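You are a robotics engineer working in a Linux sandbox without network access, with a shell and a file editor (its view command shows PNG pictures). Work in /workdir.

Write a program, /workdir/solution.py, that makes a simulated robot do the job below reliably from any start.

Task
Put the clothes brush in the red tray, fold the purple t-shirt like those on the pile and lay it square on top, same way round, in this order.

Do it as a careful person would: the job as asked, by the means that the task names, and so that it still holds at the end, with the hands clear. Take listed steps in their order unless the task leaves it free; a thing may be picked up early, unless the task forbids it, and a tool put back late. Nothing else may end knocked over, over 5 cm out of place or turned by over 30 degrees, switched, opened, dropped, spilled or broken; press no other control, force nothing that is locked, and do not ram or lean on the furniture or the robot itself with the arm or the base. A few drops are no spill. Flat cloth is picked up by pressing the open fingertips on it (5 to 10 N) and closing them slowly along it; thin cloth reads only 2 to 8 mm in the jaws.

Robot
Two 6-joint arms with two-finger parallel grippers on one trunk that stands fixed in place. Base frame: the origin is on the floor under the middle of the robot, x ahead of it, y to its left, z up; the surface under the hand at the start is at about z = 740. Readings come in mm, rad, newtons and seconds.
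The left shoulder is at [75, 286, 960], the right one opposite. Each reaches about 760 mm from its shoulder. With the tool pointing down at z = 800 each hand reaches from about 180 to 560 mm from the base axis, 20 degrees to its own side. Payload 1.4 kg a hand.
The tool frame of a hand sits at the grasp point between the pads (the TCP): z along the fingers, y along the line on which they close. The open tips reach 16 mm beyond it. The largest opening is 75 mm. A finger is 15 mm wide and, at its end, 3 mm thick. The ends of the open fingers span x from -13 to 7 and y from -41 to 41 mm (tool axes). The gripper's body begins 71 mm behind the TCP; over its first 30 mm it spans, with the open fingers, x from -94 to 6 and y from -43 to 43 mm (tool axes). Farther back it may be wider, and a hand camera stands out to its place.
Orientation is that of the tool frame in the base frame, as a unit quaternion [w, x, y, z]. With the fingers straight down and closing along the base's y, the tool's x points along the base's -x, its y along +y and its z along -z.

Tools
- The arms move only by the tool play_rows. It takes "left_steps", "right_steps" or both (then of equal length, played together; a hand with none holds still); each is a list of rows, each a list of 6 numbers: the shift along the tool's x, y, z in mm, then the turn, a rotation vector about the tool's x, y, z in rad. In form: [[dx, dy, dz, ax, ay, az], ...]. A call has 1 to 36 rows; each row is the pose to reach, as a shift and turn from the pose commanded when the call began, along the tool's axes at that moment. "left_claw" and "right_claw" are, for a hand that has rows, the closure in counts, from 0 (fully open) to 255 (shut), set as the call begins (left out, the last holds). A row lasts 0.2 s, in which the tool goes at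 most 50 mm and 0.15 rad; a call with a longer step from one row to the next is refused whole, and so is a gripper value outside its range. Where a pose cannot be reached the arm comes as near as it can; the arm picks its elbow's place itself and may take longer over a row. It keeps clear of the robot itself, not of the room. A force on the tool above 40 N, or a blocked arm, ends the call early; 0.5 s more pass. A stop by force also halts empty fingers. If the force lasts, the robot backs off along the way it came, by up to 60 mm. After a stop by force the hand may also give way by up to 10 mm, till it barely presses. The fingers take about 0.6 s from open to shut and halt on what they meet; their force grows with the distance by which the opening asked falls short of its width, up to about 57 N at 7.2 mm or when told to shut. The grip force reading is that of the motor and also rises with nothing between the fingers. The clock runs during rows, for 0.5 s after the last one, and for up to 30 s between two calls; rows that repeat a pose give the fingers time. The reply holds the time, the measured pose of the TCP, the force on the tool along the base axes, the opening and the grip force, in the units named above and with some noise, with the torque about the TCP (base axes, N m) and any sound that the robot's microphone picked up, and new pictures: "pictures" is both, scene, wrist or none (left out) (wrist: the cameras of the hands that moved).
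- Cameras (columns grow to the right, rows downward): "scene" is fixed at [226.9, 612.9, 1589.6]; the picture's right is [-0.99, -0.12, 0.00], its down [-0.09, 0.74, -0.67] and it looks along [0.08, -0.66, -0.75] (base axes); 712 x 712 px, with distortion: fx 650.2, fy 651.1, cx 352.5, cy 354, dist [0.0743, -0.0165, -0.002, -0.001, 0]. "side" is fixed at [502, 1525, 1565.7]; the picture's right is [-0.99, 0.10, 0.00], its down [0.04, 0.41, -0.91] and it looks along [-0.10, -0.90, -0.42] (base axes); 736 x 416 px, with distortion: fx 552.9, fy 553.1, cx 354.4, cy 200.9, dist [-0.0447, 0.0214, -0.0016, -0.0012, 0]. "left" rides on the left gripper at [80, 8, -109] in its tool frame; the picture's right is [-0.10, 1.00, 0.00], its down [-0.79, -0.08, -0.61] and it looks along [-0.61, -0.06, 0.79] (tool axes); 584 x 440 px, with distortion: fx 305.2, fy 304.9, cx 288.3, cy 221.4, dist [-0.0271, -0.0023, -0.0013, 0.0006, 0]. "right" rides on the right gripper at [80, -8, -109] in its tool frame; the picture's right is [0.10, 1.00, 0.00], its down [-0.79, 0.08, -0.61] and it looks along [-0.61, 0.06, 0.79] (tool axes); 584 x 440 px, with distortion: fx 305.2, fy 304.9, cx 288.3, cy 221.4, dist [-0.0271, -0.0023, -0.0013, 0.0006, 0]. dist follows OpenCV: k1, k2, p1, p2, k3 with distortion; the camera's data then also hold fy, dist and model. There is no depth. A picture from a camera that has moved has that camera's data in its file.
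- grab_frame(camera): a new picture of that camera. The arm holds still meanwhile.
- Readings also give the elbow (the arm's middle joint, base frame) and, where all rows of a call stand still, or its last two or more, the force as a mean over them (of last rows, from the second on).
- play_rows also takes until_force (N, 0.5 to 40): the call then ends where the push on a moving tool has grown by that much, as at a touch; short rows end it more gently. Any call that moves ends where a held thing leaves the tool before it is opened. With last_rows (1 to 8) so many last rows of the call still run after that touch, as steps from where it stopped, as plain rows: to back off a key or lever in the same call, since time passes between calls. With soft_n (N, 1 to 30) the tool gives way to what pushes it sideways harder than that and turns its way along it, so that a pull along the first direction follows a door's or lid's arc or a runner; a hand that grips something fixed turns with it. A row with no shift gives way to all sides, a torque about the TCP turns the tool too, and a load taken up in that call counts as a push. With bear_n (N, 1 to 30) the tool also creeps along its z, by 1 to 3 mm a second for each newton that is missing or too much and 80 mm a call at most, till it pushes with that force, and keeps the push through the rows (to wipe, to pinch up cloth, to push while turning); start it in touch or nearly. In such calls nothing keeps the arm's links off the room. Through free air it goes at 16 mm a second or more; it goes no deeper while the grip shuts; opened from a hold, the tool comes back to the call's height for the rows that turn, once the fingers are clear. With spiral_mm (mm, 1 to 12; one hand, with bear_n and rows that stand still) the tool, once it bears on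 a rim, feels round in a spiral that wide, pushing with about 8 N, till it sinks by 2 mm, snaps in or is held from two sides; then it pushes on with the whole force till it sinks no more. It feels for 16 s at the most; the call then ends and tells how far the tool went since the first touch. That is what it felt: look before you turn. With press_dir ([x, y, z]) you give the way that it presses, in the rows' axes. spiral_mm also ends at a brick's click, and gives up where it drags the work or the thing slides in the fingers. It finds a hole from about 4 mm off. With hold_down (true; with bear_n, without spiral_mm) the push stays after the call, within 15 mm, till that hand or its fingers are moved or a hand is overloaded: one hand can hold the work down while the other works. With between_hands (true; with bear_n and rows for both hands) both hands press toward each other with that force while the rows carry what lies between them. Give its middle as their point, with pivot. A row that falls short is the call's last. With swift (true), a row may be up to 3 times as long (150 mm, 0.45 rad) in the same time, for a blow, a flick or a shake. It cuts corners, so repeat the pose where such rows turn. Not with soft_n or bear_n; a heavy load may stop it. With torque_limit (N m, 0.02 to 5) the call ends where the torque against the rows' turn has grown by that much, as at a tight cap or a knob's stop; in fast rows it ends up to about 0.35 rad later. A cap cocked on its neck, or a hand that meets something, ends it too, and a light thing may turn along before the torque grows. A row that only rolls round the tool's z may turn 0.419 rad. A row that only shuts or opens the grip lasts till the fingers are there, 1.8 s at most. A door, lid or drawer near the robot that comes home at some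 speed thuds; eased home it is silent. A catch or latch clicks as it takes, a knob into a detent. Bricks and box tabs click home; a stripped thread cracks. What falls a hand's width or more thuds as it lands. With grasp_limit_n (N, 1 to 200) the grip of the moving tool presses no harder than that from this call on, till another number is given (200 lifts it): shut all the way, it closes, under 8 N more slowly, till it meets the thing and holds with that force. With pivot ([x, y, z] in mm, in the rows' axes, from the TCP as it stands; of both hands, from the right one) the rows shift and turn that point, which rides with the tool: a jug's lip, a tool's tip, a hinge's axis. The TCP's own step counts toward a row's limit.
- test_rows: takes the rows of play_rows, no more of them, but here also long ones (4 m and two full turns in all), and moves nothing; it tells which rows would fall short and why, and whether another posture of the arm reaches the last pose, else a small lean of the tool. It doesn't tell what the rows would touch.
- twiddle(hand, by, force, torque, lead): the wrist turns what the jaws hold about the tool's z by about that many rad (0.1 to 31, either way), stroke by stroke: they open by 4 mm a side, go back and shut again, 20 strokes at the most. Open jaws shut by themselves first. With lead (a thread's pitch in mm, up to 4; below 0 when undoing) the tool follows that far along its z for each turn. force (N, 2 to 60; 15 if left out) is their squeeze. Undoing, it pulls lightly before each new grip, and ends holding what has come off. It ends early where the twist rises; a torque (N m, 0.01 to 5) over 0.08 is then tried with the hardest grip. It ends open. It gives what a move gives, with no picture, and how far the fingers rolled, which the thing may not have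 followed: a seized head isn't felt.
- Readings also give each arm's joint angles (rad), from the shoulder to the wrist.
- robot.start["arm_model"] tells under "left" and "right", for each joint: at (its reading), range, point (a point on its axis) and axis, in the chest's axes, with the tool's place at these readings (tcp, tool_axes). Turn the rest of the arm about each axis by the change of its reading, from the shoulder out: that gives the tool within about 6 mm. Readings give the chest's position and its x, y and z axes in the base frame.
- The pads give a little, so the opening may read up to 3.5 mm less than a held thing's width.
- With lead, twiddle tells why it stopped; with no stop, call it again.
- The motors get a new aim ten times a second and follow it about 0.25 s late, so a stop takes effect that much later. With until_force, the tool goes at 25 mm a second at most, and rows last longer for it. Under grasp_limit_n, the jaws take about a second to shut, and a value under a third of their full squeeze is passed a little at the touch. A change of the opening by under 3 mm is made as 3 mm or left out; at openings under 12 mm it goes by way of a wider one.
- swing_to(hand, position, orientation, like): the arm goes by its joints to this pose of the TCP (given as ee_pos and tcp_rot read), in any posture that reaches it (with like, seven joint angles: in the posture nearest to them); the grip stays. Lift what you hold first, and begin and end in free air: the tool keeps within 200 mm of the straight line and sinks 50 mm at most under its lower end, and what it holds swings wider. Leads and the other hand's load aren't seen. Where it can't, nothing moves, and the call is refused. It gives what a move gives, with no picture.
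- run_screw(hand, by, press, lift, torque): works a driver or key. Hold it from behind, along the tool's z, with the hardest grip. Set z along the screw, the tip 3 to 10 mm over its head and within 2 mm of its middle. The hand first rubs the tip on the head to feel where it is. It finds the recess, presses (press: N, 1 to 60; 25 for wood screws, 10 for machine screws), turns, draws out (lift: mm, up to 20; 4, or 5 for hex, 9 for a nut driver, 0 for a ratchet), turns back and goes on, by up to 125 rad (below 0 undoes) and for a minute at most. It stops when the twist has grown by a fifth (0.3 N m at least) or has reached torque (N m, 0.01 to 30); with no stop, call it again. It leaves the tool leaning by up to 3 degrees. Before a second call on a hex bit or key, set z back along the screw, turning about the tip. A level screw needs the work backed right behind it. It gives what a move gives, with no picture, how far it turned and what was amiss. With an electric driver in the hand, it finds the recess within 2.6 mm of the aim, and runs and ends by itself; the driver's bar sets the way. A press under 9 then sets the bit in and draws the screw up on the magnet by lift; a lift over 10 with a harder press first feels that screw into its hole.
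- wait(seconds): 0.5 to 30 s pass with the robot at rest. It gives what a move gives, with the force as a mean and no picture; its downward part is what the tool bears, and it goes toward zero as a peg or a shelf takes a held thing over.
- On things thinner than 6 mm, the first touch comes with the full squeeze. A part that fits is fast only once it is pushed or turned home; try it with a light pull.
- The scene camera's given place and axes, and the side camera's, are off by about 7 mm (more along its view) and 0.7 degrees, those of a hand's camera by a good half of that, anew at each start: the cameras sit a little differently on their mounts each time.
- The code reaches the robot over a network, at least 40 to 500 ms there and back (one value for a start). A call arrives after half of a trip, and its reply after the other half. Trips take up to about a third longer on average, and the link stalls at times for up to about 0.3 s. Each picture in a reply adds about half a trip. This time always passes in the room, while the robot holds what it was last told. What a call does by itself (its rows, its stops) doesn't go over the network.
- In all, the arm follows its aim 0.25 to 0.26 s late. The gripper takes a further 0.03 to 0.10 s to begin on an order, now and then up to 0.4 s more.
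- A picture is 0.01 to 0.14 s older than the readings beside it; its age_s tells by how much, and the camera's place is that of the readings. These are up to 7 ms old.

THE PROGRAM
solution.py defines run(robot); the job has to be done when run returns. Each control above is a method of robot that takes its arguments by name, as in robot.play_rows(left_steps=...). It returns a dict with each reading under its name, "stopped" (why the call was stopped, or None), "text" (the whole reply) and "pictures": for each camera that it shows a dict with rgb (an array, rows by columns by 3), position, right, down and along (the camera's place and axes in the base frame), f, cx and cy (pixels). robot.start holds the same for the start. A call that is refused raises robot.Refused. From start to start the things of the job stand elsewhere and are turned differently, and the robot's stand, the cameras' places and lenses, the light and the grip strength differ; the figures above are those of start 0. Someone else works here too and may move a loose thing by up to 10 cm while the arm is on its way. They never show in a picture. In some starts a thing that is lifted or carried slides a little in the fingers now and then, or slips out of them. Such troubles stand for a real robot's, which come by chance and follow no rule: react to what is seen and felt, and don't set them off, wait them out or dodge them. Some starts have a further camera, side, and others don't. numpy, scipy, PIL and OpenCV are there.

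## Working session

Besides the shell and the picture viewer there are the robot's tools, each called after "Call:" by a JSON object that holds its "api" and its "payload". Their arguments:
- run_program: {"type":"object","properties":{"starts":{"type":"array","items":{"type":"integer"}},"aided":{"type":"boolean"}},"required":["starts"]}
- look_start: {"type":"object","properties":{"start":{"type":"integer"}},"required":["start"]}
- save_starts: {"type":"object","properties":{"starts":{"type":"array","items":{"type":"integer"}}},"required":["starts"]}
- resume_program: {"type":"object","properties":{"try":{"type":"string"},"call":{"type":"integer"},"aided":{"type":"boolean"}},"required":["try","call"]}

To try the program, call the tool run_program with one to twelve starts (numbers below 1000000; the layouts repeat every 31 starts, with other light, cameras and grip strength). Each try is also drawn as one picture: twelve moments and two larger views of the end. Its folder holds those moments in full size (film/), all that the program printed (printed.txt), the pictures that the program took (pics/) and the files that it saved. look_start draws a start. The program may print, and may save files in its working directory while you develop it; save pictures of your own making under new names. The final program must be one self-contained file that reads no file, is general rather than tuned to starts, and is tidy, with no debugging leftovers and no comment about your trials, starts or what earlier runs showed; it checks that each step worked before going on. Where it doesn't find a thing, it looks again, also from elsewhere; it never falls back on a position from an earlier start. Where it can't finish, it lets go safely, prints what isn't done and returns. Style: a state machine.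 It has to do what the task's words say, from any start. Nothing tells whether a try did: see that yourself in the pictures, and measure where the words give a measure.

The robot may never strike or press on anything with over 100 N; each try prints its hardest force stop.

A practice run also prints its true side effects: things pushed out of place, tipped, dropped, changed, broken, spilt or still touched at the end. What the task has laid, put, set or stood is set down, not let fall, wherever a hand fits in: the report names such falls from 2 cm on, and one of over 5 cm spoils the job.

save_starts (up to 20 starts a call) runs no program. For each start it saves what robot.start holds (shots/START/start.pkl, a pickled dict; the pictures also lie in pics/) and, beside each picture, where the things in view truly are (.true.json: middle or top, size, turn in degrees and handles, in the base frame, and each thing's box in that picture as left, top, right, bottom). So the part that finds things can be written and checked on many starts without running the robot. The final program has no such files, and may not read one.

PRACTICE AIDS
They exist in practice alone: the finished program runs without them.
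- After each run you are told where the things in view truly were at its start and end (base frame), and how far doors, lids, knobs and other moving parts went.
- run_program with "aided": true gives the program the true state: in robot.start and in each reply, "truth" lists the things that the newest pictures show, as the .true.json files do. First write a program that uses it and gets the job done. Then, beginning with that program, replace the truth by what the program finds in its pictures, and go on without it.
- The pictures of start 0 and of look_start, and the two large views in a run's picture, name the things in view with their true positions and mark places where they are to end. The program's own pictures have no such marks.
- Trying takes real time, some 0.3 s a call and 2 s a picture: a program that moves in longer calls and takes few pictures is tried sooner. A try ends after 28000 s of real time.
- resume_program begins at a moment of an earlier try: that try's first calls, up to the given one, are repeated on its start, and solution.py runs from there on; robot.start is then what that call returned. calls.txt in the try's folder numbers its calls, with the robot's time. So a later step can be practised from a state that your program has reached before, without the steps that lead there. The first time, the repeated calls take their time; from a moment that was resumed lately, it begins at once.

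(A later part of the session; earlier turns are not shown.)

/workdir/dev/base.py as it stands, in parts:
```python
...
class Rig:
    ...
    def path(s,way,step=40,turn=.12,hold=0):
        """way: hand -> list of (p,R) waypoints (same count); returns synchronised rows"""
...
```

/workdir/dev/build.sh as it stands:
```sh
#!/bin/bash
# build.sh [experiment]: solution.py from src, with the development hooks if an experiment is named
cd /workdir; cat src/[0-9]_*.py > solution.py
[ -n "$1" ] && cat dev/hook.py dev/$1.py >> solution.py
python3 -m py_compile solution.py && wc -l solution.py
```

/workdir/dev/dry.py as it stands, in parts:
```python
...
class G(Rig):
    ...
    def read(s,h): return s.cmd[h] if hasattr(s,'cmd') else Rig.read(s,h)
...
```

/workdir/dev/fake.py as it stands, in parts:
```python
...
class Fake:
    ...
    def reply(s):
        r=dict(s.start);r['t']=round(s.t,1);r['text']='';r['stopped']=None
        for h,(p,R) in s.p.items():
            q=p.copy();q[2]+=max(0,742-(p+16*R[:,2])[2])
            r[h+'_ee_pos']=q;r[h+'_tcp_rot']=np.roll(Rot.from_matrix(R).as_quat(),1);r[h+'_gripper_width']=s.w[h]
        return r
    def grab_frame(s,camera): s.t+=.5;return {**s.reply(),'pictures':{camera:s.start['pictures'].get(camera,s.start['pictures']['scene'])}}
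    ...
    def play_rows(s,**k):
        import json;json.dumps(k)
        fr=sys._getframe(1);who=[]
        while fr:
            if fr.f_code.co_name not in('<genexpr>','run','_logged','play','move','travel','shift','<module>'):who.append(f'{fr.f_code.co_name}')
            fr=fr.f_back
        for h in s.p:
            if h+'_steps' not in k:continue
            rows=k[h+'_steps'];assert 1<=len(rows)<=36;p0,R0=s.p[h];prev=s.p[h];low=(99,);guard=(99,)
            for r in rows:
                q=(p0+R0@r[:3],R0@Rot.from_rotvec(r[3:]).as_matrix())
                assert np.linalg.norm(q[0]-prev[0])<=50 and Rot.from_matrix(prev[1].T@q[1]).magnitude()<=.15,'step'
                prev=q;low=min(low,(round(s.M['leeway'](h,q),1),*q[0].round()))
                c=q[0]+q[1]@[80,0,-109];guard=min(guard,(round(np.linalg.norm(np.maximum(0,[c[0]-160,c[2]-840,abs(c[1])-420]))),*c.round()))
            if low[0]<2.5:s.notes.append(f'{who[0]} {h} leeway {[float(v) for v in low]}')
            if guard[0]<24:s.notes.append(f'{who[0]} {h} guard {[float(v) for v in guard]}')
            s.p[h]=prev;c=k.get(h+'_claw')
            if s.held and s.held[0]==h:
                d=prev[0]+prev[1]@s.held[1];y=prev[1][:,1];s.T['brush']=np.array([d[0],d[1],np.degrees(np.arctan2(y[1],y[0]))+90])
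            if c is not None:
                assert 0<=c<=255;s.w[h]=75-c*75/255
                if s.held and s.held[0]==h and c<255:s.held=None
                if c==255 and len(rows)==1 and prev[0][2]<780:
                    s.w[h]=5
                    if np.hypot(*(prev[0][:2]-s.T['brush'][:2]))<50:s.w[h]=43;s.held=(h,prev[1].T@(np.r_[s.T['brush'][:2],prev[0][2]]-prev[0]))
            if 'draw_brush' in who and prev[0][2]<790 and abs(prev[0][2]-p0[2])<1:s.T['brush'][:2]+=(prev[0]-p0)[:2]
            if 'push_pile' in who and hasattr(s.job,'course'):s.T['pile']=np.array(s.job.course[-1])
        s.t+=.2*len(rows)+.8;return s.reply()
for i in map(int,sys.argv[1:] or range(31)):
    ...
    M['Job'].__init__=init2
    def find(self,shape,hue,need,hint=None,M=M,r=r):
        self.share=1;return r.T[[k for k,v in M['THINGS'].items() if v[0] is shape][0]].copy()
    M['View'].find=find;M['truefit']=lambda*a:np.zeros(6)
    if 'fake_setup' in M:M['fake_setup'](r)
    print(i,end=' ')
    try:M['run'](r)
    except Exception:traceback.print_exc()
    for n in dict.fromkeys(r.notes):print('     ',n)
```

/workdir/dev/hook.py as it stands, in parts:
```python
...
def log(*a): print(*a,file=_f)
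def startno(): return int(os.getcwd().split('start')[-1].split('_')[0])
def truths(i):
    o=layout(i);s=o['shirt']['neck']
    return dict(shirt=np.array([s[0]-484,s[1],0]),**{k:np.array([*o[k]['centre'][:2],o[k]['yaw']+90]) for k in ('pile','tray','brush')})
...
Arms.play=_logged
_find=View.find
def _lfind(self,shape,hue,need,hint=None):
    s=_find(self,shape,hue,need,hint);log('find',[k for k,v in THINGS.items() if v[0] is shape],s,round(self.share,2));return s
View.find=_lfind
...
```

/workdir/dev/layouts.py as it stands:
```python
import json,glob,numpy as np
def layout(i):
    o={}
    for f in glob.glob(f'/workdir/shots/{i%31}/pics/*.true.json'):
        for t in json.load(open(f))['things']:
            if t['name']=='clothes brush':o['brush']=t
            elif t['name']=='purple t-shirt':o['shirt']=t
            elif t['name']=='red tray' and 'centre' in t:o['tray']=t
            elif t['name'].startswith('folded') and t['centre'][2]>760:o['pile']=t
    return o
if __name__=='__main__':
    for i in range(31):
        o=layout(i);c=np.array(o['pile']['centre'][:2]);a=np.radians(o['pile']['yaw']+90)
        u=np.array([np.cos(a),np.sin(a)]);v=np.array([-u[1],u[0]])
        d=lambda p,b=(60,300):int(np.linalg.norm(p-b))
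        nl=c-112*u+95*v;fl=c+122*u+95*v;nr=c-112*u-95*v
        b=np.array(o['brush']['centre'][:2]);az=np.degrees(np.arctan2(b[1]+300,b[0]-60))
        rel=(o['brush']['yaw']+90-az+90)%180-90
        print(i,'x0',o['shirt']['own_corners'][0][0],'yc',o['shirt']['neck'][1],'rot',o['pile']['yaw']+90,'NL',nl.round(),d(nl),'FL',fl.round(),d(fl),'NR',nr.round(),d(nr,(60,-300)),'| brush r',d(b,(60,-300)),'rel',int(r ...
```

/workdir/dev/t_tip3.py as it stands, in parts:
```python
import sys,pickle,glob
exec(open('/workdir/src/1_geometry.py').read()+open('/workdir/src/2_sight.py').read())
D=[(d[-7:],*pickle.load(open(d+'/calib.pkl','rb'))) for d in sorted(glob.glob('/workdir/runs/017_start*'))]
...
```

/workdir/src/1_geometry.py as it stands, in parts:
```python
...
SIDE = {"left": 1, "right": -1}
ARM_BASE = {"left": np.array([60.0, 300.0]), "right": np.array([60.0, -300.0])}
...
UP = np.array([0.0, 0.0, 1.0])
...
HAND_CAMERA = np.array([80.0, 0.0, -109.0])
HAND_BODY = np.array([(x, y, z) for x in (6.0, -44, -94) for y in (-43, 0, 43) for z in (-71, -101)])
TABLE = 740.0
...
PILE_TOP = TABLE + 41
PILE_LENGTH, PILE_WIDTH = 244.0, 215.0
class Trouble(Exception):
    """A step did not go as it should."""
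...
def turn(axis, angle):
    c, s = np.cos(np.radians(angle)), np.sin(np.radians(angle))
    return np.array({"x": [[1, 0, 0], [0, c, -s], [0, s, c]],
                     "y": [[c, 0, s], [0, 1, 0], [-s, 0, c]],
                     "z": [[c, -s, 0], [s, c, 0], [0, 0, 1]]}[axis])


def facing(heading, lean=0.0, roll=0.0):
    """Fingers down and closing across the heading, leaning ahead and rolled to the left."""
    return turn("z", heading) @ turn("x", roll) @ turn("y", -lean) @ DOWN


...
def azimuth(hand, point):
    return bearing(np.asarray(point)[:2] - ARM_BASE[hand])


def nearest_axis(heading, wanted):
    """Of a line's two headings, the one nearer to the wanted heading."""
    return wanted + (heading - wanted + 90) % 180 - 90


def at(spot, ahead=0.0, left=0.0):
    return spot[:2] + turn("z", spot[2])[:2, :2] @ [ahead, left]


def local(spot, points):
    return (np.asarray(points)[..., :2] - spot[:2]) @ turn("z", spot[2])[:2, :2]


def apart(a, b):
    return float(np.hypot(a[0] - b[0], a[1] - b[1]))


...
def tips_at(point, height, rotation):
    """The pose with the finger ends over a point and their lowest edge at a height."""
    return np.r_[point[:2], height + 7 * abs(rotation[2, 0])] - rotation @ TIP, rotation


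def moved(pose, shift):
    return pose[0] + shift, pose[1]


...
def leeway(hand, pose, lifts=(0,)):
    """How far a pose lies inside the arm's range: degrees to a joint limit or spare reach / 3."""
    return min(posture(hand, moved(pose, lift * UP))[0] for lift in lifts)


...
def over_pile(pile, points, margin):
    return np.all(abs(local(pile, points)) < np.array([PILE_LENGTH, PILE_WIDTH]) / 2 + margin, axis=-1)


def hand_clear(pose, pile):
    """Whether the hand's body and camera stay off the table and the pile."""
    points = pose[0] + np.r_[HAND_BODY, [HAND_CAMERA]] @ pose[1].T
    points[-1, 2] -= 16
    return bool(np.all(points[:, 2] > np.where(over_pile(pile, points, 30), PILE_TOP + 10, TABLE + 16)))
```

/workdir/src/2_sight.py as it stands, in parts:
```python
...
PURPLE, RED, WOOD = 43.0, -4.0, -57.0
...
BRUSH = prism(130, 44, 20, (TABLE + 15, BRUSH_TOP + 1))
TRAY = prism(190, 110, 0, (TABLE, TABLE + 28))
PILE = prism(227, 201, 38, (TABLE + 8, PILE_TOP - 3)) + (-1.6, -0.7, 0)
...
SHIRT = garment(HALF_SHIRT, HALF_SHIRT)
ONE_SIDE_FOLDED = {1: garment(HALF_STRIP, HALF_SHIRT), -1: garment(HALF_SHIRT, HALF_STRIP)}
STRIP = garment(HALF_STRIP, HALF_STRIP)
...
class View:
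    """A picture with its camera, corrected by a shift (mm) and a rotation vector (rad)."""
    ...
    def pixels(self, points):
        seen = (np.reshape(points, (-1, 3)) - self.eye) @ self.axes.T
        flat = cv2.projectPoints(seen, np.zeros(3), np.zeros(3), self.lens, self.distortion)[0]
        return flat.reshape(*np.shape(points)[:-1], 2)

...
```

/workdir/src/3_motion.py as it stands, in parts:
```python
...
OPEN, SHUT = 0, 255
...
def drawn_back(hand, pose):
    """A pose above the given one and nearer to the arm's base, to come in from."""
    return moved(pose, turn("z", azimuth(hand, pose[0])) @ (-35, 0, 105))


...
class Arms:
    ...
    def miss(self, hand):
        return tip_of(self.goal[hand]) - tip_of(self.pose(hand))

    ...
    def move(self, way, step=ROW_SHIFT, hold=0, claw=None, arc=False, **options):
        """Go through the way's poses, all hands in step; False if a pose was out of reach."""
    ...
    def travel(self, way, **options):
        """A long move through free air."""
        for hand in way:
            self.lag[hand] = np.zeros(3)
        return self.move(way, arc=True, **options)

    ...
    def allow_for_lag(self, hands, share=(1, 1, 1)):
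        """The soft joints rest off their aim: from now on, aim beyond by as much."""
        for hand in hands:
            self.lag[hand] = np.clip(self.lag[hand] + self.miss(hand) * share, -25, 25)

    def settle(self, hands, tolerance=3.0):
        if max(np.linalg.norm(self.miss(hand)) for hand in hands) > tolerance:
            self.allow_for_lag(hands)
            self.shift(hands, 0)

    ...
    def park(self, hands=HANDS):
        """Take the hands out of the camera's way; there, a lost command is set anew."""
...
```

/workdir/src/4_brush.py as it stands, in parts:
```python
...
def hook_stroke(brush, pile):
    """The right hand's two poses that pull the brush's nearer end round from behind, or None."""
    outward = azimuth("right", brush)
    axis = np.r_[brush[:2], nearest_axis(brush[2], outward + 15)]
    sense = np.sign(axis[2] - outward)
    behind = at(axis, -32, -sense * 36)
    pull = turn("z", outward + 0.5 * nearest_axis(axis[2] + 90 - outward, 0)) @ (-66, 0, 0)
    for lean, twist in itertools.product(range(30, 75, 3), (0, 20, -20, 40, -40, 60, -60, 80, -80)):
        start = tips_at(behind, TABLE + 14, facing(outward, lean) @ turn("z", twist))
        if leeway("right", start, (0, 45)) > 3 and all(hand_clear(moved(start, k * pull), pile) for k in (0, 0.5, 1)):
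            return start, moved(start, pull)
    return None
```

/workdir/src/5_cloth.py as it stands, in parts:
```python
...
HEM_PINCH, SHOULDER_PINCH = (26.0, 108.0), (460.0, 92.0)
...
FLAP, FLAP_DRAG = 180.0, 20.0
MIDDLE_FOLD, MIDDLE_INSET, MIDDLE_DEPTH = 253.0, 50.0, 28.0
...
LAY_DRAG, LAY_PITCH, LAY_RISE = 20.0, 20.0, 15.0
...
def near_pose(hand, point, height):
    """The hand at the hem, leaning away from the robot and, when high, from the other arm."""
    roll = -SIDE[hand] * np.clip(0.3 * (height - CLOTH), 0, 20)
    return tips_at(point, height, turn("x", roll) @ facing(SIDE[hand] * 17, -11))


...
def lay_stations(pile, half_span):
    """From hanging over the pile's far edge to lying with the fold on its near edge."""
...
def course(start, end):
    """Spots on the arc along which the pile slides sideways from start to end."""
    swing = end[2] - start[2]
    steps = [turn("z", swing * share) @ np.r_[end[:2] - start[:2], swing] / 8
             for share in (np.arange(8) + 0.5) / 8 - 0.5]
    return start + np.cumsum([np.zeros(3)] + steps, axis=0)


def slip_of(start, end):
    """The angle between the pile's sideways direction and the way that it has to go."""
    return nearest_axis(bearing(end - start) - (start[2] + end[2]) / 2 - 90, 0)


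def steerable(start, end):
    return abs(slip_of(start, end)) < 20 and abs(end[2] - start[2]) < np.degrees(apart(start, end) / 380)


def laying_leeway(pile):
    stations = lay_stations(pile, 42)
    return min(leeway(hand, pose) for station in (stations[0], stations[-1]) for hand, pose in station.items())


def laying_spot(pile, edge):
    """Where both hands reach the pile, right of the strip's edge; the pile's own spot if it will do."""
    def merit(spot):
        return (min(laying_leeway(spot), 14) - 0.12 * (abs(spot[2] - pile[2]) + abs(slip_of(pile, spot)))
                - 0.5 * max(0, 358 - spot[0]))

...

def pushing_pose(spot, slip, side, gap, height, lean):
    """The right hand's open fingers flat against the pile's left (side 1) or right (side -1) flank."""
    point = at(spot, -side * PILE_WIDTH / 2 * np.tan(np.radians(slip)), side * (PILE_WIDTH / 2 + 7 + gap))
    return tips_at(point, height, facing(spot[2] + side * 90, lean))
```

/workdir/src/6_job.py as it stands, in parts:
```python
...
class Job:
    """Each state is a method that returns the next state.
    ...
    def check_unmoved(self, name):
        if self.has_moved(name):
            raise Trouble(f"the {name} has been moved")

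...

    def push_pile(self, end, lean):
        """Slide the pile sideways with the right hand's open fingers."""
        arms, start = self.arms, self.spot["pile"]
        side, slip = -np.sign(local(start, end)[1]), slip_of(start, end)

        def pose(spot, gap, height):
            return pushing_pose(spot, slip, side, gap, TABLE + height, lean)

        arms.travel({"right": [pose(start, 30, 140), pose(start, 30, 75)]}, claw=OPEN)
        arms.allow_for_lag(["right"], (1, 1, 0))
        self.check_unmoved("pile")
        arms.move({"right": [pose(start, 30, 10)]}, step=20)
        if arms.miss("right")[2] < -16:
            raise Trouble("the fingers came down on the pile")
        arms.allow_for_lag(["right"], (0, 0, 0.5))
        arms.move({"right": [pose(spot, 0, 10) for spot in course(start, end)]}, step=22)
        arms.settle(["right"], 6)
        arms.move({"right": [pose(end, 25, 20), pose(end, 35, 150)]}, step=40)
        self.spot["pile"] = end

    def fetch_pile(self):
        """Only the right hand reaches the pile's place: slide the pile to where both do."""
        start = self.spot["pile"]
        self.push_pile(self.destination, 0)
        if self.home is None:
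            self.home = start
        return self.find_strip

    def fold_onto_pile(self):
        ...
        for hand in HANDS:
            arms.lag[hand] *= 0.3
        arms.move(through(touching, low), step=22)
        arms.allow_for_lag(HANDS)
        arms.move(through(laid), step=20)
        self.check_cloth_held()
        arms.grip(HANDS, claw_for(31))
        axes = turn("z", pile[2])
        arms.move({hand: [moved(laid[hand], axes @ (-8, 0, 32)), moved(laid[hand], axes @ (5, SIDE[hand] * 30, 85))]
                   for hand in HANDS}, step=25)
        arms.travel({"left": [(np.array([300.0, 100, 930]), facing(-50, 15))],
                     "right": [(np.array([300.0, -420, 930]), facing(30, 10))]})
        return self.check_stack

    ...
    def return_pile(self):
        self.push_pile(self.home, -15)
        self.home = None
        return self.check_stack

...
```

```bash
cd /workdir; python3 - <<'E'
p='dev/hook.py';s=open(p).read()
s=s.replace("log('find',[k for k,v in THINGS.items() if v[0] is shape],s,round(self.share,2))","log('find',[k for k,v in NAMES.items() if v is shape],s,round(self.share,2))")
s=s.replace("_find=View.find","THINGS={'brush':(BRUSH,WOOD),'tray':(TRAY,RED),'shirt':(SHIRT,PURPLE),'pile':(PILE,PURPLE)}\nNAMES=dict(brush=BRUSH,tray=TRAY,pile=PILE,shirt=SHIRT,strip=STRIP,onceL=ONE_SIDE_FOLDED[1],onceR=ONE_SIDE_FOLDED[-1])\n_find=View.find")
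s+='''
def _wrap(cls,name,after=None):
    f=getattr(cls,name)
    def g(self,*a,**k):
        if cls is Job and not a:log('STATE',name,self.arms.reply['t'],'cpu %.1f'%time.process_time())
        try:r=f(self,*a,**k)
        except Trouble as e:
            if cls is Job and not a:log('TROUBLE',name,e)
            raise
        if after:after(self,a,r)
        return r
    g.__name__=name;setattr(cls,name,g)
def _truth(self,a=None,r=None):
    for t in getattr(self,'last_truth',[]):
        if 'shirt' in t['name'] and 'neck' in t:log('   truth shirt',{k:t[k] for k in ('own_corners','corners','neck','top_z')})
        elif 'centre' in t:log('   truth',t['name'],t['centre'],t['yaw']+90,t.get('tilt'))
def _glance(self):
    r=self.robot.grab_frame(camera='scene');self.last_truth=r.get('truth',[]);return View(r['pictures']['scene'],self.correction)
Job.glance=_glance
for _s in [k for k,v in vars(Job).items() if callable(v) and v.__code__.co_argcount==1 and k not in('glance','other_views','run','look') and not k.startswith('check_cloth')]:_wrap(Job,_s)
_look=Job.look
def _llook(self,*n):
    try:_look(self,*n)
    finally:_truth(self)
Job.look=_llook
_wrap(Job,'calibrate',lambda s,a,r:log('calib',s.correction[:3],np.degrees(s.correction[3:]),s.arms.offset))
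_wrap(Job,'touch',lambda s,a,r:log('touch',a,r[0],r[1][2]))
_wrap(Job,'has_moved',lambda s,a,r:log('has_moved',a,r))
_wrap(View,'section',lambda s,a,r:log('section',r))
def closeups(job,spot):
    job.arms.travel({'right':[(np.r_[at(spot,-150),1030],facing(spot[2],12))]},hold=1)
    job.robot.grab_frame(camera='right')
    if 'side' in job.robot.start['pictures']:job.robot.grab_frame(camera='side')
    job.arms.park()
'''
open(p,'w').write(s)
p='dev/fake.py';s=open(p).read()
s=s.replace("""            if 'draw_brush' in who and prev[0][2]<790 and abs(prev[0][2]-p0[2])<1:s.T['brush'][:2]+=(prev[0]-p0)[:2]
            if 'push_pile' in who and hasattr(s.job,'course'):s.T['pile']=np.array(s.job.course[-1])
""","""            if 'turn_brush' in who and prev[0][2]<790 and abs(prev[0][2]-p0[2])<1:
                b=s.T['brush'];o=s.M['azimuth']('right',b);a=s.M['nearest_axis'](b[2],o+15);b[2]=a-38*np.sign(a-o);b[:2]+=(prev[0]-p0)[:2]*.4
            if 'draw_shirt' in who:s.T['shirt'][0]=188
            if 'push_pile' not in who and not all(s.M['hand_clear'](q,s.T['pile']) for q in [(p0+R0@r[:3],R0@Rot.from_rotvec(r[3:]).as_matrix()) for r in rows]):s.notes.append(f'{who[0]} {h} not clear')
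            for r in rows:
                q=(p0+R0@r[:3],R0@Rot.from_rotvec(r[3:]).as_matrix());c=q[0]+q[1]@[80,0,-109]
                if c[2]<768+22 and np.all(abs(s.M['local'](s.T['tray'],c))<(95+20,55+20)):s.notes.append(f'{who[0]} {h} camera at tray')
""")
s=s.replace("s.w[h]=5\n","s.w[h]=6\n")
a=s.index("    def find(self");b=s.index("    if 'fake_setup'")
s=s[:a]+'''    def find(self,shape,hue,need,hint=None,M=M,r=r):
        self.share=1
        for k in ('brush','tray','shirt'):
            if shape is M[k.upper()]:return r.T[k].copy()
        if shape is M['PILE'] and hint is None:return r.T['pile'].copy()
        if shape is M['PILE']:r.T['pile']=hint.copy()
        return hint.copy()
    V=M['View'];V.find=find;M['truefit']=lambda*a:np.zeros(6)
    V.find_fingertips=lambda self,pose:self.pixels(M['tip_of'](pose));V.shows_shift=lambda*a:False
    V.section=lambda self,strip,u,M=M:(np.r_[M['at'](strip,u),0],200.)
'''+s[b:]
s=s.replace("if fr.f_code.co_name not in('<genexpr>','run',","if fr.f_code.co_name not in('<genexpr>','g','_llook','run',")
open(p,'w').write(s)
E
cat > dev/exp018.py <<'E'
def run(robot):
    n=startno();V=STARTS.index(n) if n in STARTS else 0
    v=[{},dict(MIDDLE_INSET=60),dict(HEM_PINCH=(26,104),SHOULDER_PINCH=(460,96)),dict(MIDDLE_INSET=42),dict(HEM_PINCH=(26,112),SHOULDER_PINCH=(460,86)),
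       dict(FLAP_DRAG=40),dict(HEM_PINCH=(26,100),SHOULDER_PINCH=(460,100),MIDDLE_INSET=55),dict(MIDDLE_DEPTH=22),dict(LAY_DRAG=0),dict(LAY_DRAG=40),dict(LAY_PITCH=35),dict(LAY_PITCH=0)][V]
    globals().update(v);log('variant',v,truths(n));j=Job(robot)
    cs=j.check_stack
    def check_stack():
        j.arms.park();closeups(j,j.spot['pile']);return cs()
    j.check_stack=check_stack
    j.run();print('t',j.arms.reply['t'])
STARTS=[0,25,22,1,2,10,14,24,30,8,18,28]
E
dev/build.sh exp018; python3 dev/fake.py 2>&1 | cut -c1-200 | head -150
```

```text
1144 solution.py
0 turn_brush: the brush is out of reach
turn_brush: the brush is out of reach
turn_brush: the brush is out of reach
turn_brush: the brush is out of reach
turn_brush: the brush is out of reach
turn_brush: the brush is out of reach
turn_brush: the brush is out of reach
turn_brush: the brush is out of reach
Not done: brush in the tray, shirt folded, shirt on the pile
t 37.7
1 find_strip: the pile cannot be brought in reach of both hands
find_strip: the pile cannot be brought in reach of both hands
find_strip: the pile cannot be brought in reach of both hands
find_strip: the pile cannot be brought in reach of both hands
find_strip: the pile cannot be brought in reach of both hands
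find_strip: the pile cannot be brought in reach of both hands
find_strip: the pile cannot be brought in reach of both hands
find_strip: the pile cannot be brought in reach of both hands
Not done: shirt folded, shirt on the pile
t 140.1
      pinch left guard [22.0, 158.0, -14.0, 862.0]
      pinch right not clear
      grip left guard [22.0, 158.0, -14.0, 862.0]
      grip right not clear
      pinch right guard [22.0, 158.0, 116.0, 862.0]
      grip right guard [22.0, 158.0, 116.0, 862.0]
2 Not done: shirt folded, shirt on the pile
t 203.7
      pinch right guard [23.0, 158.0, 87.0, 863.0]
      grip right guard [23.0, 158.0, 87.0, 863.0]
      pinch left guard [22.0, 158.0, -79.0, 862.0]
      grip left guard [22.0, 158.0, -79.0, 862.0]
      pinch left not clear
      grip left not clear
3 Not done: shirt folded, shirt on the pile
t 203.3
      pinch right guard [23.0, 157.0, 84.0, 863.0]
      grip right guard [23.0, 157.0, 84.0, 863.0]
      pinch left guard [22.0, 158.0, -75.0, 862.0]
      grip left guard [22.0, 158.0, -75.0, 862.0]
      pinch left not clear
      grip left not clear
4 Not done: shirt folded, shirt on the pile
t 204.1
      pinch right guard [21.0, 158.0, 84.0, 861.0]
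      grip right guard [21.0, 158.0, 84.0, 861.0]
      pinch left guard [22.0, 158.0, -76.0, 862.0]
      grip left guard [22.0, 158.0, -76.0, 862.0]
      pinch left not clear
      grip left not clear
5 Not done: shirt folded, shirt on the pile
t 203.9
      pinch left guard [22.0, 158.0, -13.0, 862.0]
      pinch right not clear
      grip left guard [22.0, 158.0, -13.0, 862.0]
      grip right not clear
      fold_side right not clear
      pinch right guard [23.0, 158.0, 115.0, 863.0]
      grip right guard [23.0, 158.0, 115.0, 863.0]
      pinch left not clear
      grip left not clear
6 Not done: shirt folded, shirt on the pile
t 203.9
      pinch right guard [21.0, 158.0, 84.0, 861.0]
      grip right guard [21.0, 158.0, 84.0, 861.0]
      pinch left guard [22.0, 158.0, -76.0, 862.0]
      grip left guard [22.0, 158.0, -76.0, 862.0]
      pinch left not clear
      grip left not clear
7 Not done: shirt folded, shirt on the pile
t 202.3
      pinch left guard [22.0, 158.0, -63.0, 862.0]
      grip left guard [22.0, 158.0, -63.0, 862.0]
      pinch right guard [23.0, 158.0, 115.0, 863.0]
      grip right guard [23.0, 158.0, 115.0, 863.0]
      pinch left not clear
      grip left not clear
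8 Not done: shirt folded, shirt on the pile
t 221.9
      take_brush right not clear
      grip right not clear
      pinch left guard [23.0, 162.0, -63.0, 863.0]
      pinch right not clear
      grip left guard [23.0, 162.0, -63.0, 863.0]
      pinch right guard [21.0, 162.0, 115.0, 861.0]
      grip right guard [21.0, 162.0, 115.0, 861.0]
      push_pile right leeway [-9.5, 524.0, -506.0, 893.0]
      push_pile right leeway [-2.8, 524.0, -506.0, 812.0]
      pinch left not clear
      grip left not clear
9 Not done: shirt folded, shirt on the pile
t 204.3
      pinch left guard [22.0, 158.0, -14.0, 862.0]
      pinch right not clear
      grip left guard [22.0, 158.0, -14.0, 862.0]
      grip right not clear
      pinch right guard [22.0, 158.0, 116.0, 862.0]
      grip right guard [22.0, 158.0, 116.0, 862.0]
      pinch left not clear
      grip left not clear
10 Not done: shirt folded, shirt on the pile
t 205.3
      pinch right guard [23.0, 158.0, 134.0, 863.0]
      grip right guard [23.0, 158.0, 134.0, 863.0]
      pinch left guard [22.0, 158.0, -55.0, 862.0]
      grip left guard [22.0, 158.0, -55.0, 862.0]
      pinch left not clear
      grip left not clear
11 Not done: shirt folded, shirt on the pile
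t 217.3
      pinch left guard [21.0, 162.0, -64.0, 861.0]
      pinch right not clear
      grip left guard [21.0, 162.0, -64.0, 861.0]
      grip right not clear
      pinch right guard [22.0, 162.0, 116.0, 862.0]
      grip right guard [22.0, 162.0, 116.0, 862.0]
      pinch left not clear
      grip left not clear
12 Not done: shirt folded, shirt on the pile
t 204.9
      pinch right guard [23.0, 158.0, 83.0, 863.0]
      grip right guard [23.0, 158.0, 83.0, 863.0]
      pinch left guard [22.0, 158.0, -75.0, 862.0]
      grip left guard [22.0, 158.0, -75.0, 862.0]
      pinch left not clear
      grip left not clear
13 Not done: shirt folded, shirt on the pile
t 202.7
      pinch right guard [22.0, 158.0, 84.0, 862.0]
      grip right guard [22.0, 158.0, 84.0, 862.0]
      pinch left guard [22.0, 158.0, -76.0, 862.0]
      grip left guard [22.0, 158.0, -76.0, 862.0]
      pinch left not clear
      grip left not clear
14 Not done: shirt folded, shirt on the pile
t 202.5
      pinch left guard [22.0, 158.0, -56.0, 862.0]
      grip left guard [22.0, 158.0, -56.0, 862.0]
      pinch right guard [21.0, 158.0, 108.0, 861.0]
      grip right guard [21.0, 158.0, 108.0, 861.0]
      pinch left not clear
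      grip left not clear
15 Not done: shirt folded, shirt on the pile
t 220.1
      pinch left guard [22.0, 162.0, -65.0, 862.0]
      pinch right not clear
      grip left guard [22.0, 162.0, -65.0, 862.0]
      grip right not clear
      pinch right guard [20.0, 162.0, 117.0, 860.0]
      grip right guard [20.0, 162.0, 117.0, 860.0]
```

```bash
cd /workdir; cat src/[0-5]_*.py > /tmp/m.py; cat > /tmp/a.py <<'E'
import sys;sys.path.insert(0,'dev')
from t_find import *
exec(open('/tmp/m.py').read())
np.set_printoptions(precision=0,suppress=True)
for i in range(31):
    T=truths(i);p=T['pile'];p[2]=nearest_axis(p[2],0)
    try: d=laying_spot(p,-88)
    except Trouble: d=p
    st=lay_stations(d,42)
    print(i,p,'%.0f'%laying_leeway(p),d,'%.0f'%laying_leeway(d),[round(leeway(h,q)) for s in st for h,q in s.items()],'slip %.0f'%slip_of(p,d),
      'fetch',[round(min(leeway('right',pushing_pose(s,slip_of(p,d),-1,g,750,l),(0,65)) for s,g in ((p,30),(d,0)))) for l in (0,8,16)],
      'back',[round(min(leeway('right',pushing_pose(s,slip_of(p,d),1,g,750,l),(0,90)) for s,g in ((d,30),(p,0)))) for l in (-15,)])
for i in (0,22,25):
    T=truths(i);brush,pile=T['brush'],T['pile']
    outward = azimuth("right", brush)
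    axis = np.r_[brush[:2], nearest_axis(brush[2], outward + 15)]
    sense = np.sign(axis[2] - outward)
    behind = at(axis, -32, -sense * 36)
    pull = turn("z", outward + 0.5 * nearest_axis(axis[2] + 90 - outward, 0)) @ (-66, 0, 0)
    print(i,behind,pull,apart(behind,ARM_BASE['right']))
    for lean in range(45,80,4):
        out=[]
        for twist in (-100,-80,-60,-40,-20,0,20,40,60,80,100):
            s=tips_at(behind, TABLE + 14, facing(outward, lean) @ turn("z", twist))
            m=999
            for k in (0,.5,1):
                pose=moved(s,k*pull);P=pose[0] + np.r_[HAND_BODY, [HAND_CAMERA]] @ pose[1].T;P[-1,2]-=16
                m=min(m,(P[:,2]-np.where(over_pile(pile,P,20),PILE_TOP,TABLE)).min())
            out.append('%3.0f/%3.0f'%(leeway('right',s,(0,45)),m))
        print('  ',lean,' '.join(out))
E
python3 /tmp/a.py
```

```text
0 [ 428. -477.   -6.] -65 [ 370 -218    0] 14 [14, 30, 22, 31, 51, 26, 58, 15] slip 16 fetch [-1, 6, 12] back [18]
1 [ 356. -301.  -17.] -14 [ 378 -230   -6] 6 [6, 33, 14, 34, 47, 26, 55, 15] slip -6 fetch [39, 34, 29] back [10]
2 [ 348. -462.    0.] -45 [ 370 -218    0] 14 [14, 30, 22, 31, 51, 26, 58, 15] slip -5 fetch [25, 33, 33] back [14]
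3 [ 342. -473.   -2.] -48 [ 370 -218    0] 14 [14, 30, 22, 31, 51, 26, 58, 15] slip -5 fetch [25, 33, 33] back [14]
4 [ 336. -460.    0.] -43 [ 370 -218    0] 14 [14, 30, 22, 31, 51, 26, 58, 15] slip -8 fetch [29, 37, 33] back [13]
5 [ 395. -299.   10.] -9 [ 370 -230    6] 15 [15, 25, 21, 24, 46, 21, 51, 18] slip 12 fetch [30, 36, 40] back [23]
6 [ 350. -420.   -9.] -39 [ 370 -218    0] 14 [14, 30, 22, 31, 51, 26, 58, 15] slip -1 fetch [36, 37, 33] back [15]
7 [ 359. -349.    2.] -16 [ 362 -224    3] 15 [16, 28, 23, 28, 49, 26, 55, 15] slip -4 fetch [39, 42, 37] back [18]
8 [ 452. -374.   14.] -32 [ 370 -230    6] 15 [15, 25, 21, 24, 46, 21, 51, 18] slip 20 fetch [-4, 3, 11] back [24]
9 [ 341. -323.   10.] -25 [ 362 -224    3] 15 [16, 28, 23, 28, 49, 26, 55, 15] slip -18 fetch [42, 43, 38] back [15]
10 [ 325. -393.    0.] -32 [ 362 -218    0] 14 [16, 31, 23, 31, 52, 24, 59, 14] slip -12 fetch [40, 38, 33] back [13]
11 [ 389. -374.   -3.] -29 [ 370 -218    0] 14 [14, 30, 22, 31, 51, 26, 58, 15] slip 8 fetch [32, 37, 32] back [17]
12 [ 360. -474.   17.] -55 [ 362 -230    6] 16 [16, 25, 23, 24, 47, 20, 52, 16] slip -12 fetch [11, 21, 31] back [17]
13 [ 355. -415.   -9.] -38 [ 370 -218    0] 14 [14, 30, 22, 31, 51, 26, 58, 15] slip 0 fetch [36, 37, 33] back [15]
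14 [ 385. -374.    2.] -26 [ 370 -224    3] 14 [14, 28, 22, 27, 48, 27, 54, 16] slip 3 fetch [31, 38, 37] back [19]
15 [ 389. -318.    5.] -11 [ 370 -230    6] 15 [15, 25, 21, 24, 46, 21, 51, 18] slip 7 fetch [35, 41, 40] back [22]
16 [ 336. -396.    5.] -36 [ 362 -224    3] 15 [16, 28, 23, 28, 49, 26, 55, 15] slip -13 fetch [37, 43, 38] back [16]
17 [ 351. -434.  -10.] -43 [ 370 -218    0] 14 [14, 30, 22, 31, 51, 26, 58, 15] slip -0 fetch [35, 37, 33] back [15]
18 [ 385. -429.   -2.] -43 [ 370 -218    0] 14 [14, 30, 22, 31, 51, 26, 58, 15] slip 5 fetch [22, 29, 33] back [16]
19 [ 406. -351.    5.] -22 [ 370 -230    6] 15 [15, 25, 21, 24, 46, 21, 51, 18] slip 11 fetch [24, 30, 36] back [23]
20 [ 424. -367.    8.] -28 [ 370 -230    6] 15 [15, 25, 21, 24, 46, 21, 51, 18] slip 15 fetch [12, 19, 25] back [23]
21 [ 323. -406.    3.] -39 [ 362 -224    3] 15 [16, 28, 23, 28, 49, 26, 55, 15] slip -15 fetch [39, 43, 38] back [16]
22 [ 377. -351.   -3.] -21 [ 370 -218    0] 14 [14, 30, 22, 31, 51, 26, 58, 15] slip 5 fetch [37, 37, 33] back [16]
23 [ 335. -364.    9.] -36 [ 362 -230    6] 16 [16, 25, 23, 24, 47, 20, 52, 16] slip -19 fetch [40, 47, 43] back [18]
24 [ 378. -277.   -9.] -7 [ 362 -218    0] 14 [16, 31, 23, 31, 52, 24, 59, 14] slip 20 fetch [40, 37, 32] back [20]
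25 [ 350. -478.  -26.] -66 [ 370 -218    0] 14 [14, 30, 22, 31, 51, 26, 58, 15] slip 9 fetch [34, 37, 32] back [17]
26 [ 324. -458.    4.] -46 [ 362 -224    3] 15 [16, 28, 23, 28, 49, 26, 55, 15] slip -13 fetch [30, 40, 38] back [16]
27 [ 368. -321.   -2.] -11 [ 370 -218    0] 14 [14, 30, 22, 31, 51, 26, 58, 15] slip -0 fetch [40, 37, 33] back [15]
28 [ 310. -350.   -1.] -25 [ 354 -218    0] 12 [17, 31, 25, 31, 53, 23, 60, 12] slip -18 fetch [43, 39, 34] back [13]
29 [ 324. -419.    8.] -46 [ 362 -230    6] 16 [16, 25, 23, 24, 47, 20, 52, 16] slip -18 fetch [36, 46, 43] back [18]
30 [ 411. -516.   16.] -64 [ 362 -230    6] 16 [16, 25, 23, 24, 47, 20, 52, 16] slip -1 fetch [-13, -3, 7] back [8]
0 [ 729. -483.] [-62.  22.   0.] 693.1041890276327
   45  10/ 21   6/ 26   3/ 20  -0/  6  -2/ -3  -3/ -6  -3/ -3  -2/  6   1/ 20   4/ 26   8/ -6
   49  14/ -7  11/ -2   8/ 11   5/ -3   3/-13   2/-16   2/-13   3/ -3   6/ 11   8/ -2  11/-13
   53  17/-14  14/ -8  12/  3   9/-12   7/-23   7/-26   7/-23   8/-12  10/ -4  12/ -8  14/-21
   57  18/-21  17/-15  15/ -6  13/-22  12/-32  11/-36  11/-32  12/-22  13/-10  15/-15  17/-28
   61  18/-27  20/-22  18/-17  16/-31  15/-42  15/-46  15/-42  15/-31  16/-17  17/-22  19/-35
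   65  18/-34  21/-28  20/-24  19/-41  18/-52  18/-56  18/-52  18/-41  18/-24  19/-28  20/-42
   69  18/-41  23/-35  22/-32  22/-50  21/-62  20/-66  20/-62  20/-50  20/-32  21/-35  21/-49
   73  18/-48  23/-42  23/-41  23/-60  23/-72  22/-76  22/-72  22/-60  21/-41  21/-42  21/-57
   77  18/-48  23/-49  24/-50  24/-69  24/-82  24/-86  23/-82  23/-69  22/-50  21/-49  20/-63
22 [ 731. -305.] [-66.  -2.   0.] 670.5744707131405
   45  17/ 35  14/ 46  10/ 50   7/ 47   5/ 38   4/ -6   4/ -3   6/ 47   9/ 50  12/ 46  16/ 35
   49  19/ 28  18/ 39  15/ 43  12/ 38  10/ 28   9/-16  10/-13  11/ 38  13/ 43  16/ 39  19/ 28
   53  19/ 20  21/ 33  19/ 37  17/ 29  15/ 18  14/-26  14/-23  16/ 29  17/ 37  20/ 33  22/ 20
   57  19/ 13  24/ 26  22/ 31  21/ 19  19/  9  19/-36  19/-32  19/ 19  21/ 31  23/ 26  23/ 13
   61  19/  6  27/ 19  25/ 24  24/ 10  23/ -1  22/-46  22/-42  23/-31  24/ 24  25/ 19  22/  6
   65  18/ -1  29/ 13  28/ 17  27/  0  26/-11  25/-56  25/-52  25/-41  26/ 17  27/ 13  22/ -1
   69  18/ -8  30/  6  29/  9  29/ -9  28/-21  28/-66  28/-62  28/ -9  28/  9  28/  6  21/ -8
   73  18/-16  30/ -1  30/ -0  30/-19  30/-31  30/-35  30/-72  29/-19  29/ -0  29/ -1  21/-16
   77  18/-22  30/ -8  31/ -9  31/-28  31/-41  31/-45  31/-41  30/-28  29/ -9  28/ -8  20/-22
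25 [ 771. -502.] [-65.  13.   0.] 738.9741480104473
   45  -5/ 35  -9/ 46 -13/ 50 -16/ 47 -18/ 38 -19/ 35 -18/ 38 -17/ 47 -14/ 50 -11/ 46  -7/ 35
   49  -2/ 28  -5/ 39  -8/ 43 -11/ 38 -13/ 28 -13/ 25 -13/ 28 -12/ 38  -9/ 43  -6/ 39  -3/ 28
   53   1/ 20  -1/ 33  -4/ 37  -6/ 29  -8/ 18  -9/ 15  -8/ 18  -7/ 29  -5/ 37  -3/ 33  -0/ 20
   57   4/ 13   2/ 26  -0/ 31  -2/ 19  -4/  9  -4/  5  -4/  9  -3/ 19  -2/ 31   0/ 26   2/ 13
   61   6/  6   4/ 19   3/ 24   1/ 10   0/ -1  -0/ -5  -0/ -1   0/ 10   1/ 24   3/ 19   4/  6
   65   7/ -1   6/ 13   5/ 17   4/  0   3/-11   3/-15   3/-11   3/  0   4/ 17   5/ 13   6/ -1
   69   8/ -8   8/  6   7/  9   6/ -9   6/-21   5/-25   5/-21   5/ -9   6/  9   6/  6   7/ -8
   73   8/-16   8/ -1   8/ -0   8/-19   8/-31   7/-35   7/-31   7/-19   7/ -0   7/ -1   7/-16
   77   8/-22   8/ -8   9/ -9   9/-28   9/-41   9/-45   9/-41   8/-28   8/ -9   7/ -8   7/-22
```

```bash
cd /workdir; python3 - <<'E'
def sub(p,*pairs):
    s=open(p).read()
    for a,b in pairs:
        assert a in s,(p,a)
        s=s.replace(a,b)
    open(p,'w').write(s)
open('dev/sub.py','w').write('''def sub(p,*pairs):
    s=open('/workdir/'+p).read()
    for a,b in pairs:
        assert a in s,(p,a)
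        s=s.replace(a,b)
    open('/workdir/'+p,'w').write(s)
''')
sub('src/1_geometry.py',('over_pile(pile, points, 30), PILE_TOP + 10','over_pile(pile, points, 20), PILE_TOP + 10'))
sub('src/4_brush.py',('(0, 20, -20, 40, -40, 60, -60, 80, -80)','(60, -60, 80, -80, 100, -100)'))
sub('src/5_cloth.py',('SIDE[hand] * 17, -11','SIDE[hand] * 17, -14'),('< 20 and abs(end[2] - start[2]) < np.degrees(apart(start, end) / 380)','< 22 and abs(end[2] - start[2]) < np.degrees(apart(start, end) / 300)'),
 ('''- 0.12 * (abs(spot[2] - pile[2]) + abs(slip_of(pile, spot)))
''','''- 0.12 * abs(spot[2] - pile[2]) - 0.01 * slip_of(pile, spot) ** 2
'''),
 ('''def pushing_pose(spot, slip, side, gap, height, lean):
    """The right hand's open fingers flat against the pile's left (side 1) or right (side -1) flank."""
    point = at(spot, -side * PILE_WIDTH / 2 * np.tan(np.radians(slip)), side * (PILE_WIDTH / 2 + 7 + gap))
    return tips_at(point, height, facing(spot[2] + side * 90, lean))
''','''def push_stroke(start, end, leans):
    """The right hand's poses that slide the pile with the flat of its open fingers, lean by lean."""
    side = -np.sign(local(start, end)[1])
    ahead = -side * PILE_WIDTH / 2 * np.tan(np.radians(np.clip(slip_of(start, end), -20, 20)))
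    for lean in leans:
        def pose(spot, gap):
            point = at(spot, ahead, side * (PILE_WIDTH / 2 + 7 + gap + 31 * np.tan(np.radians(max(lean, 0)))))
            return tips_at(point, TABLE + 10, facing(spot[2] + side * 90, lean))

        stroke = [pose(start, 30)] + [pose(spot, 0) for spot in course(start, end)] + [pose(end, 30)]
        if min(leeway("right", stroke[k], (0, 65)) for k in (0, -1)) > 3:
            return stroke
    raise Trouble("the pile's flank is out of reach")
'''))
s=open('src/6_job.py').read();a=s.index('    def push_pile');b=s.index('    def fetch_pile')
s=s[:a]+'''    def push_pile(self, end, leans):
        arms = self.arms
        behind, *stroke, clear = push_stroke(self.spot["pile"], end, leans)
        arms.travel({"right": [drawn_back("right", moved(behind, 30 * UP)), moved(behind, 65 * UP)]}, claw=OPEN)
        arms.allow_for_lag(["right"], (1, 1, 0))
        self.check_unmoved("pile")
        arms.move({"right": [behind]}, step=20)
        if arms.miss("right")[2] < -16:
            raise Trouble("the fingers came down on the pile")
        arms.allow_for_lag(["right"], (0, 0, 0.5))
        arms.move({"right": stroke}, step=22)
        arms.settle(["right"], 6)
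        arms.move({"right": [clear, moved(clear, 65 * UP), drawn_back("right", moved(clear, 45 * UP))]}, step=40)
        self.spot["pile"] = end

'''+s[b:]
s=s.replace('self.push_pile(self.destination, 0)','self.push_pile(self.destination, (0, 8, 16, 22))').replace('self.push_pile(self.home, -15)','self.push_pile(self.home, (-15, -8, 0))')
open('src/6_job.py','w').write(s)
sub('dev/fake.py',("s.M['hand_clear'](q,s.T['pile'])","s.M['hand_clear']((q[0]+[0,0,max(0,745-(q[0]+16*q[1][:,2])[2])],q[1]),s.T['pile'])"))
E
dev/build.sh exp018; python3 dev/fake.py 2>&1 | cut -c1-200 | uniq | grep -v "^t " | head -150
```

```text
1148 solution.py
0 Not done: shirt folded, shirt on the pile
      take_brush right not clear
      grip right not clear
1 Not done: shirt folded, shirt on the pile
2 Not done: shirt folded, shirt on the pile
3 Not done: shirt folded, shirt on the pile
4 Not done: shirt folded, shirt on the pile
5 Not done: shirt folded, shirt on the pile
6 Not done: shirt folded, shirt on the pile
7 Not done: shirt folded, shirt on the pile
8 Not done: shirt folded, shirt on the pile
      fold_onto_pile right leeway [-0.7, 300.0, -336.0, 900.0]
9 Not done: shirt folded, shirt on the pile
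10 Not done: shirt folded, shirt on the pile
11 Not done: shirt folded, shirt on the pile
12 Not done: shirt folded, shirt on the pile
13 Not done: shirt folded, shirt on the pile
14 Not done: shirt folded, shirt on the pile
15 Not done: shirt folded, shirt on the pile
16 Not done: shirt folded, shirt on the pile
17 Not done: shirt folded, shirt on the pile
18 Not done: shirt folded, shirt on the pile
      fold_onto_pile right leeway [-3.6, 313.0, -335.0, 897.0]
19 Not done: shirt folded, shirt on the pile
20 Not done: shirt folded, shirt on the pile
21 Not done: shirt folded, shirt on the pile
22 Not done: shirt folded, shirt on the pile
23 Not done: shirt folded, shirt on the pile
24 Not done: shirt folded, shirt on the pile
25 Not done: shirt folded, shirt on the pile
26 Not done: shirt folded, shirt on the pile
27 Not done: shirt folded, shirt on the pile
28 Not done: shirt folded, shirt on the pile
      closeups right leeway [0.6, 160.0, -348.0, 1029.0]
29 Not done: shirt folded, shirt on the pile
30 Not done: shirt folded, shirt on the pile
```

```bash
cd /workdir; python3 - <<'E'
import sys;sys.path.insert(0,'dev')
from sub import sub
sub('src/6_job.py',('moved(laid[hand], axes @ (5, SIDE[hand] * 30, 85))]','moved(laid[hand], axes @ (15, SIDE[hand] * 10, 95))]'),
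('"right": [(np.array([300.0, -420, 930]), facing(30, 10))]})','"right": [(np.array([320.0, -380, 930]), facing(20, 10))]})'))
E
dev/build.sh exp018; python3 dev/fake.py 0 8 18 23 28 30 2>&1 | cut -c1-200 | uniq
```

```text
1148 solution.py
0 Not done: shirt folded, shirt on the pile
t 222.5
      take_brush right not clear
      grip right not clear
8 Not done: shirt folded, shirt on the pile
t 222.3
18 Not done: shirt folded, shirt on the pile
t 207.3
23 Not done: shirt folded, shirt on the pile
t 203.1
28 Not done: shirt folded, shirt on the pile
t 199.9
      closeups right leeway [0.6, 160.0, -348.0, 1029.0]
30 Not done: shirt folded, shirt on the pile
t 206.1
```

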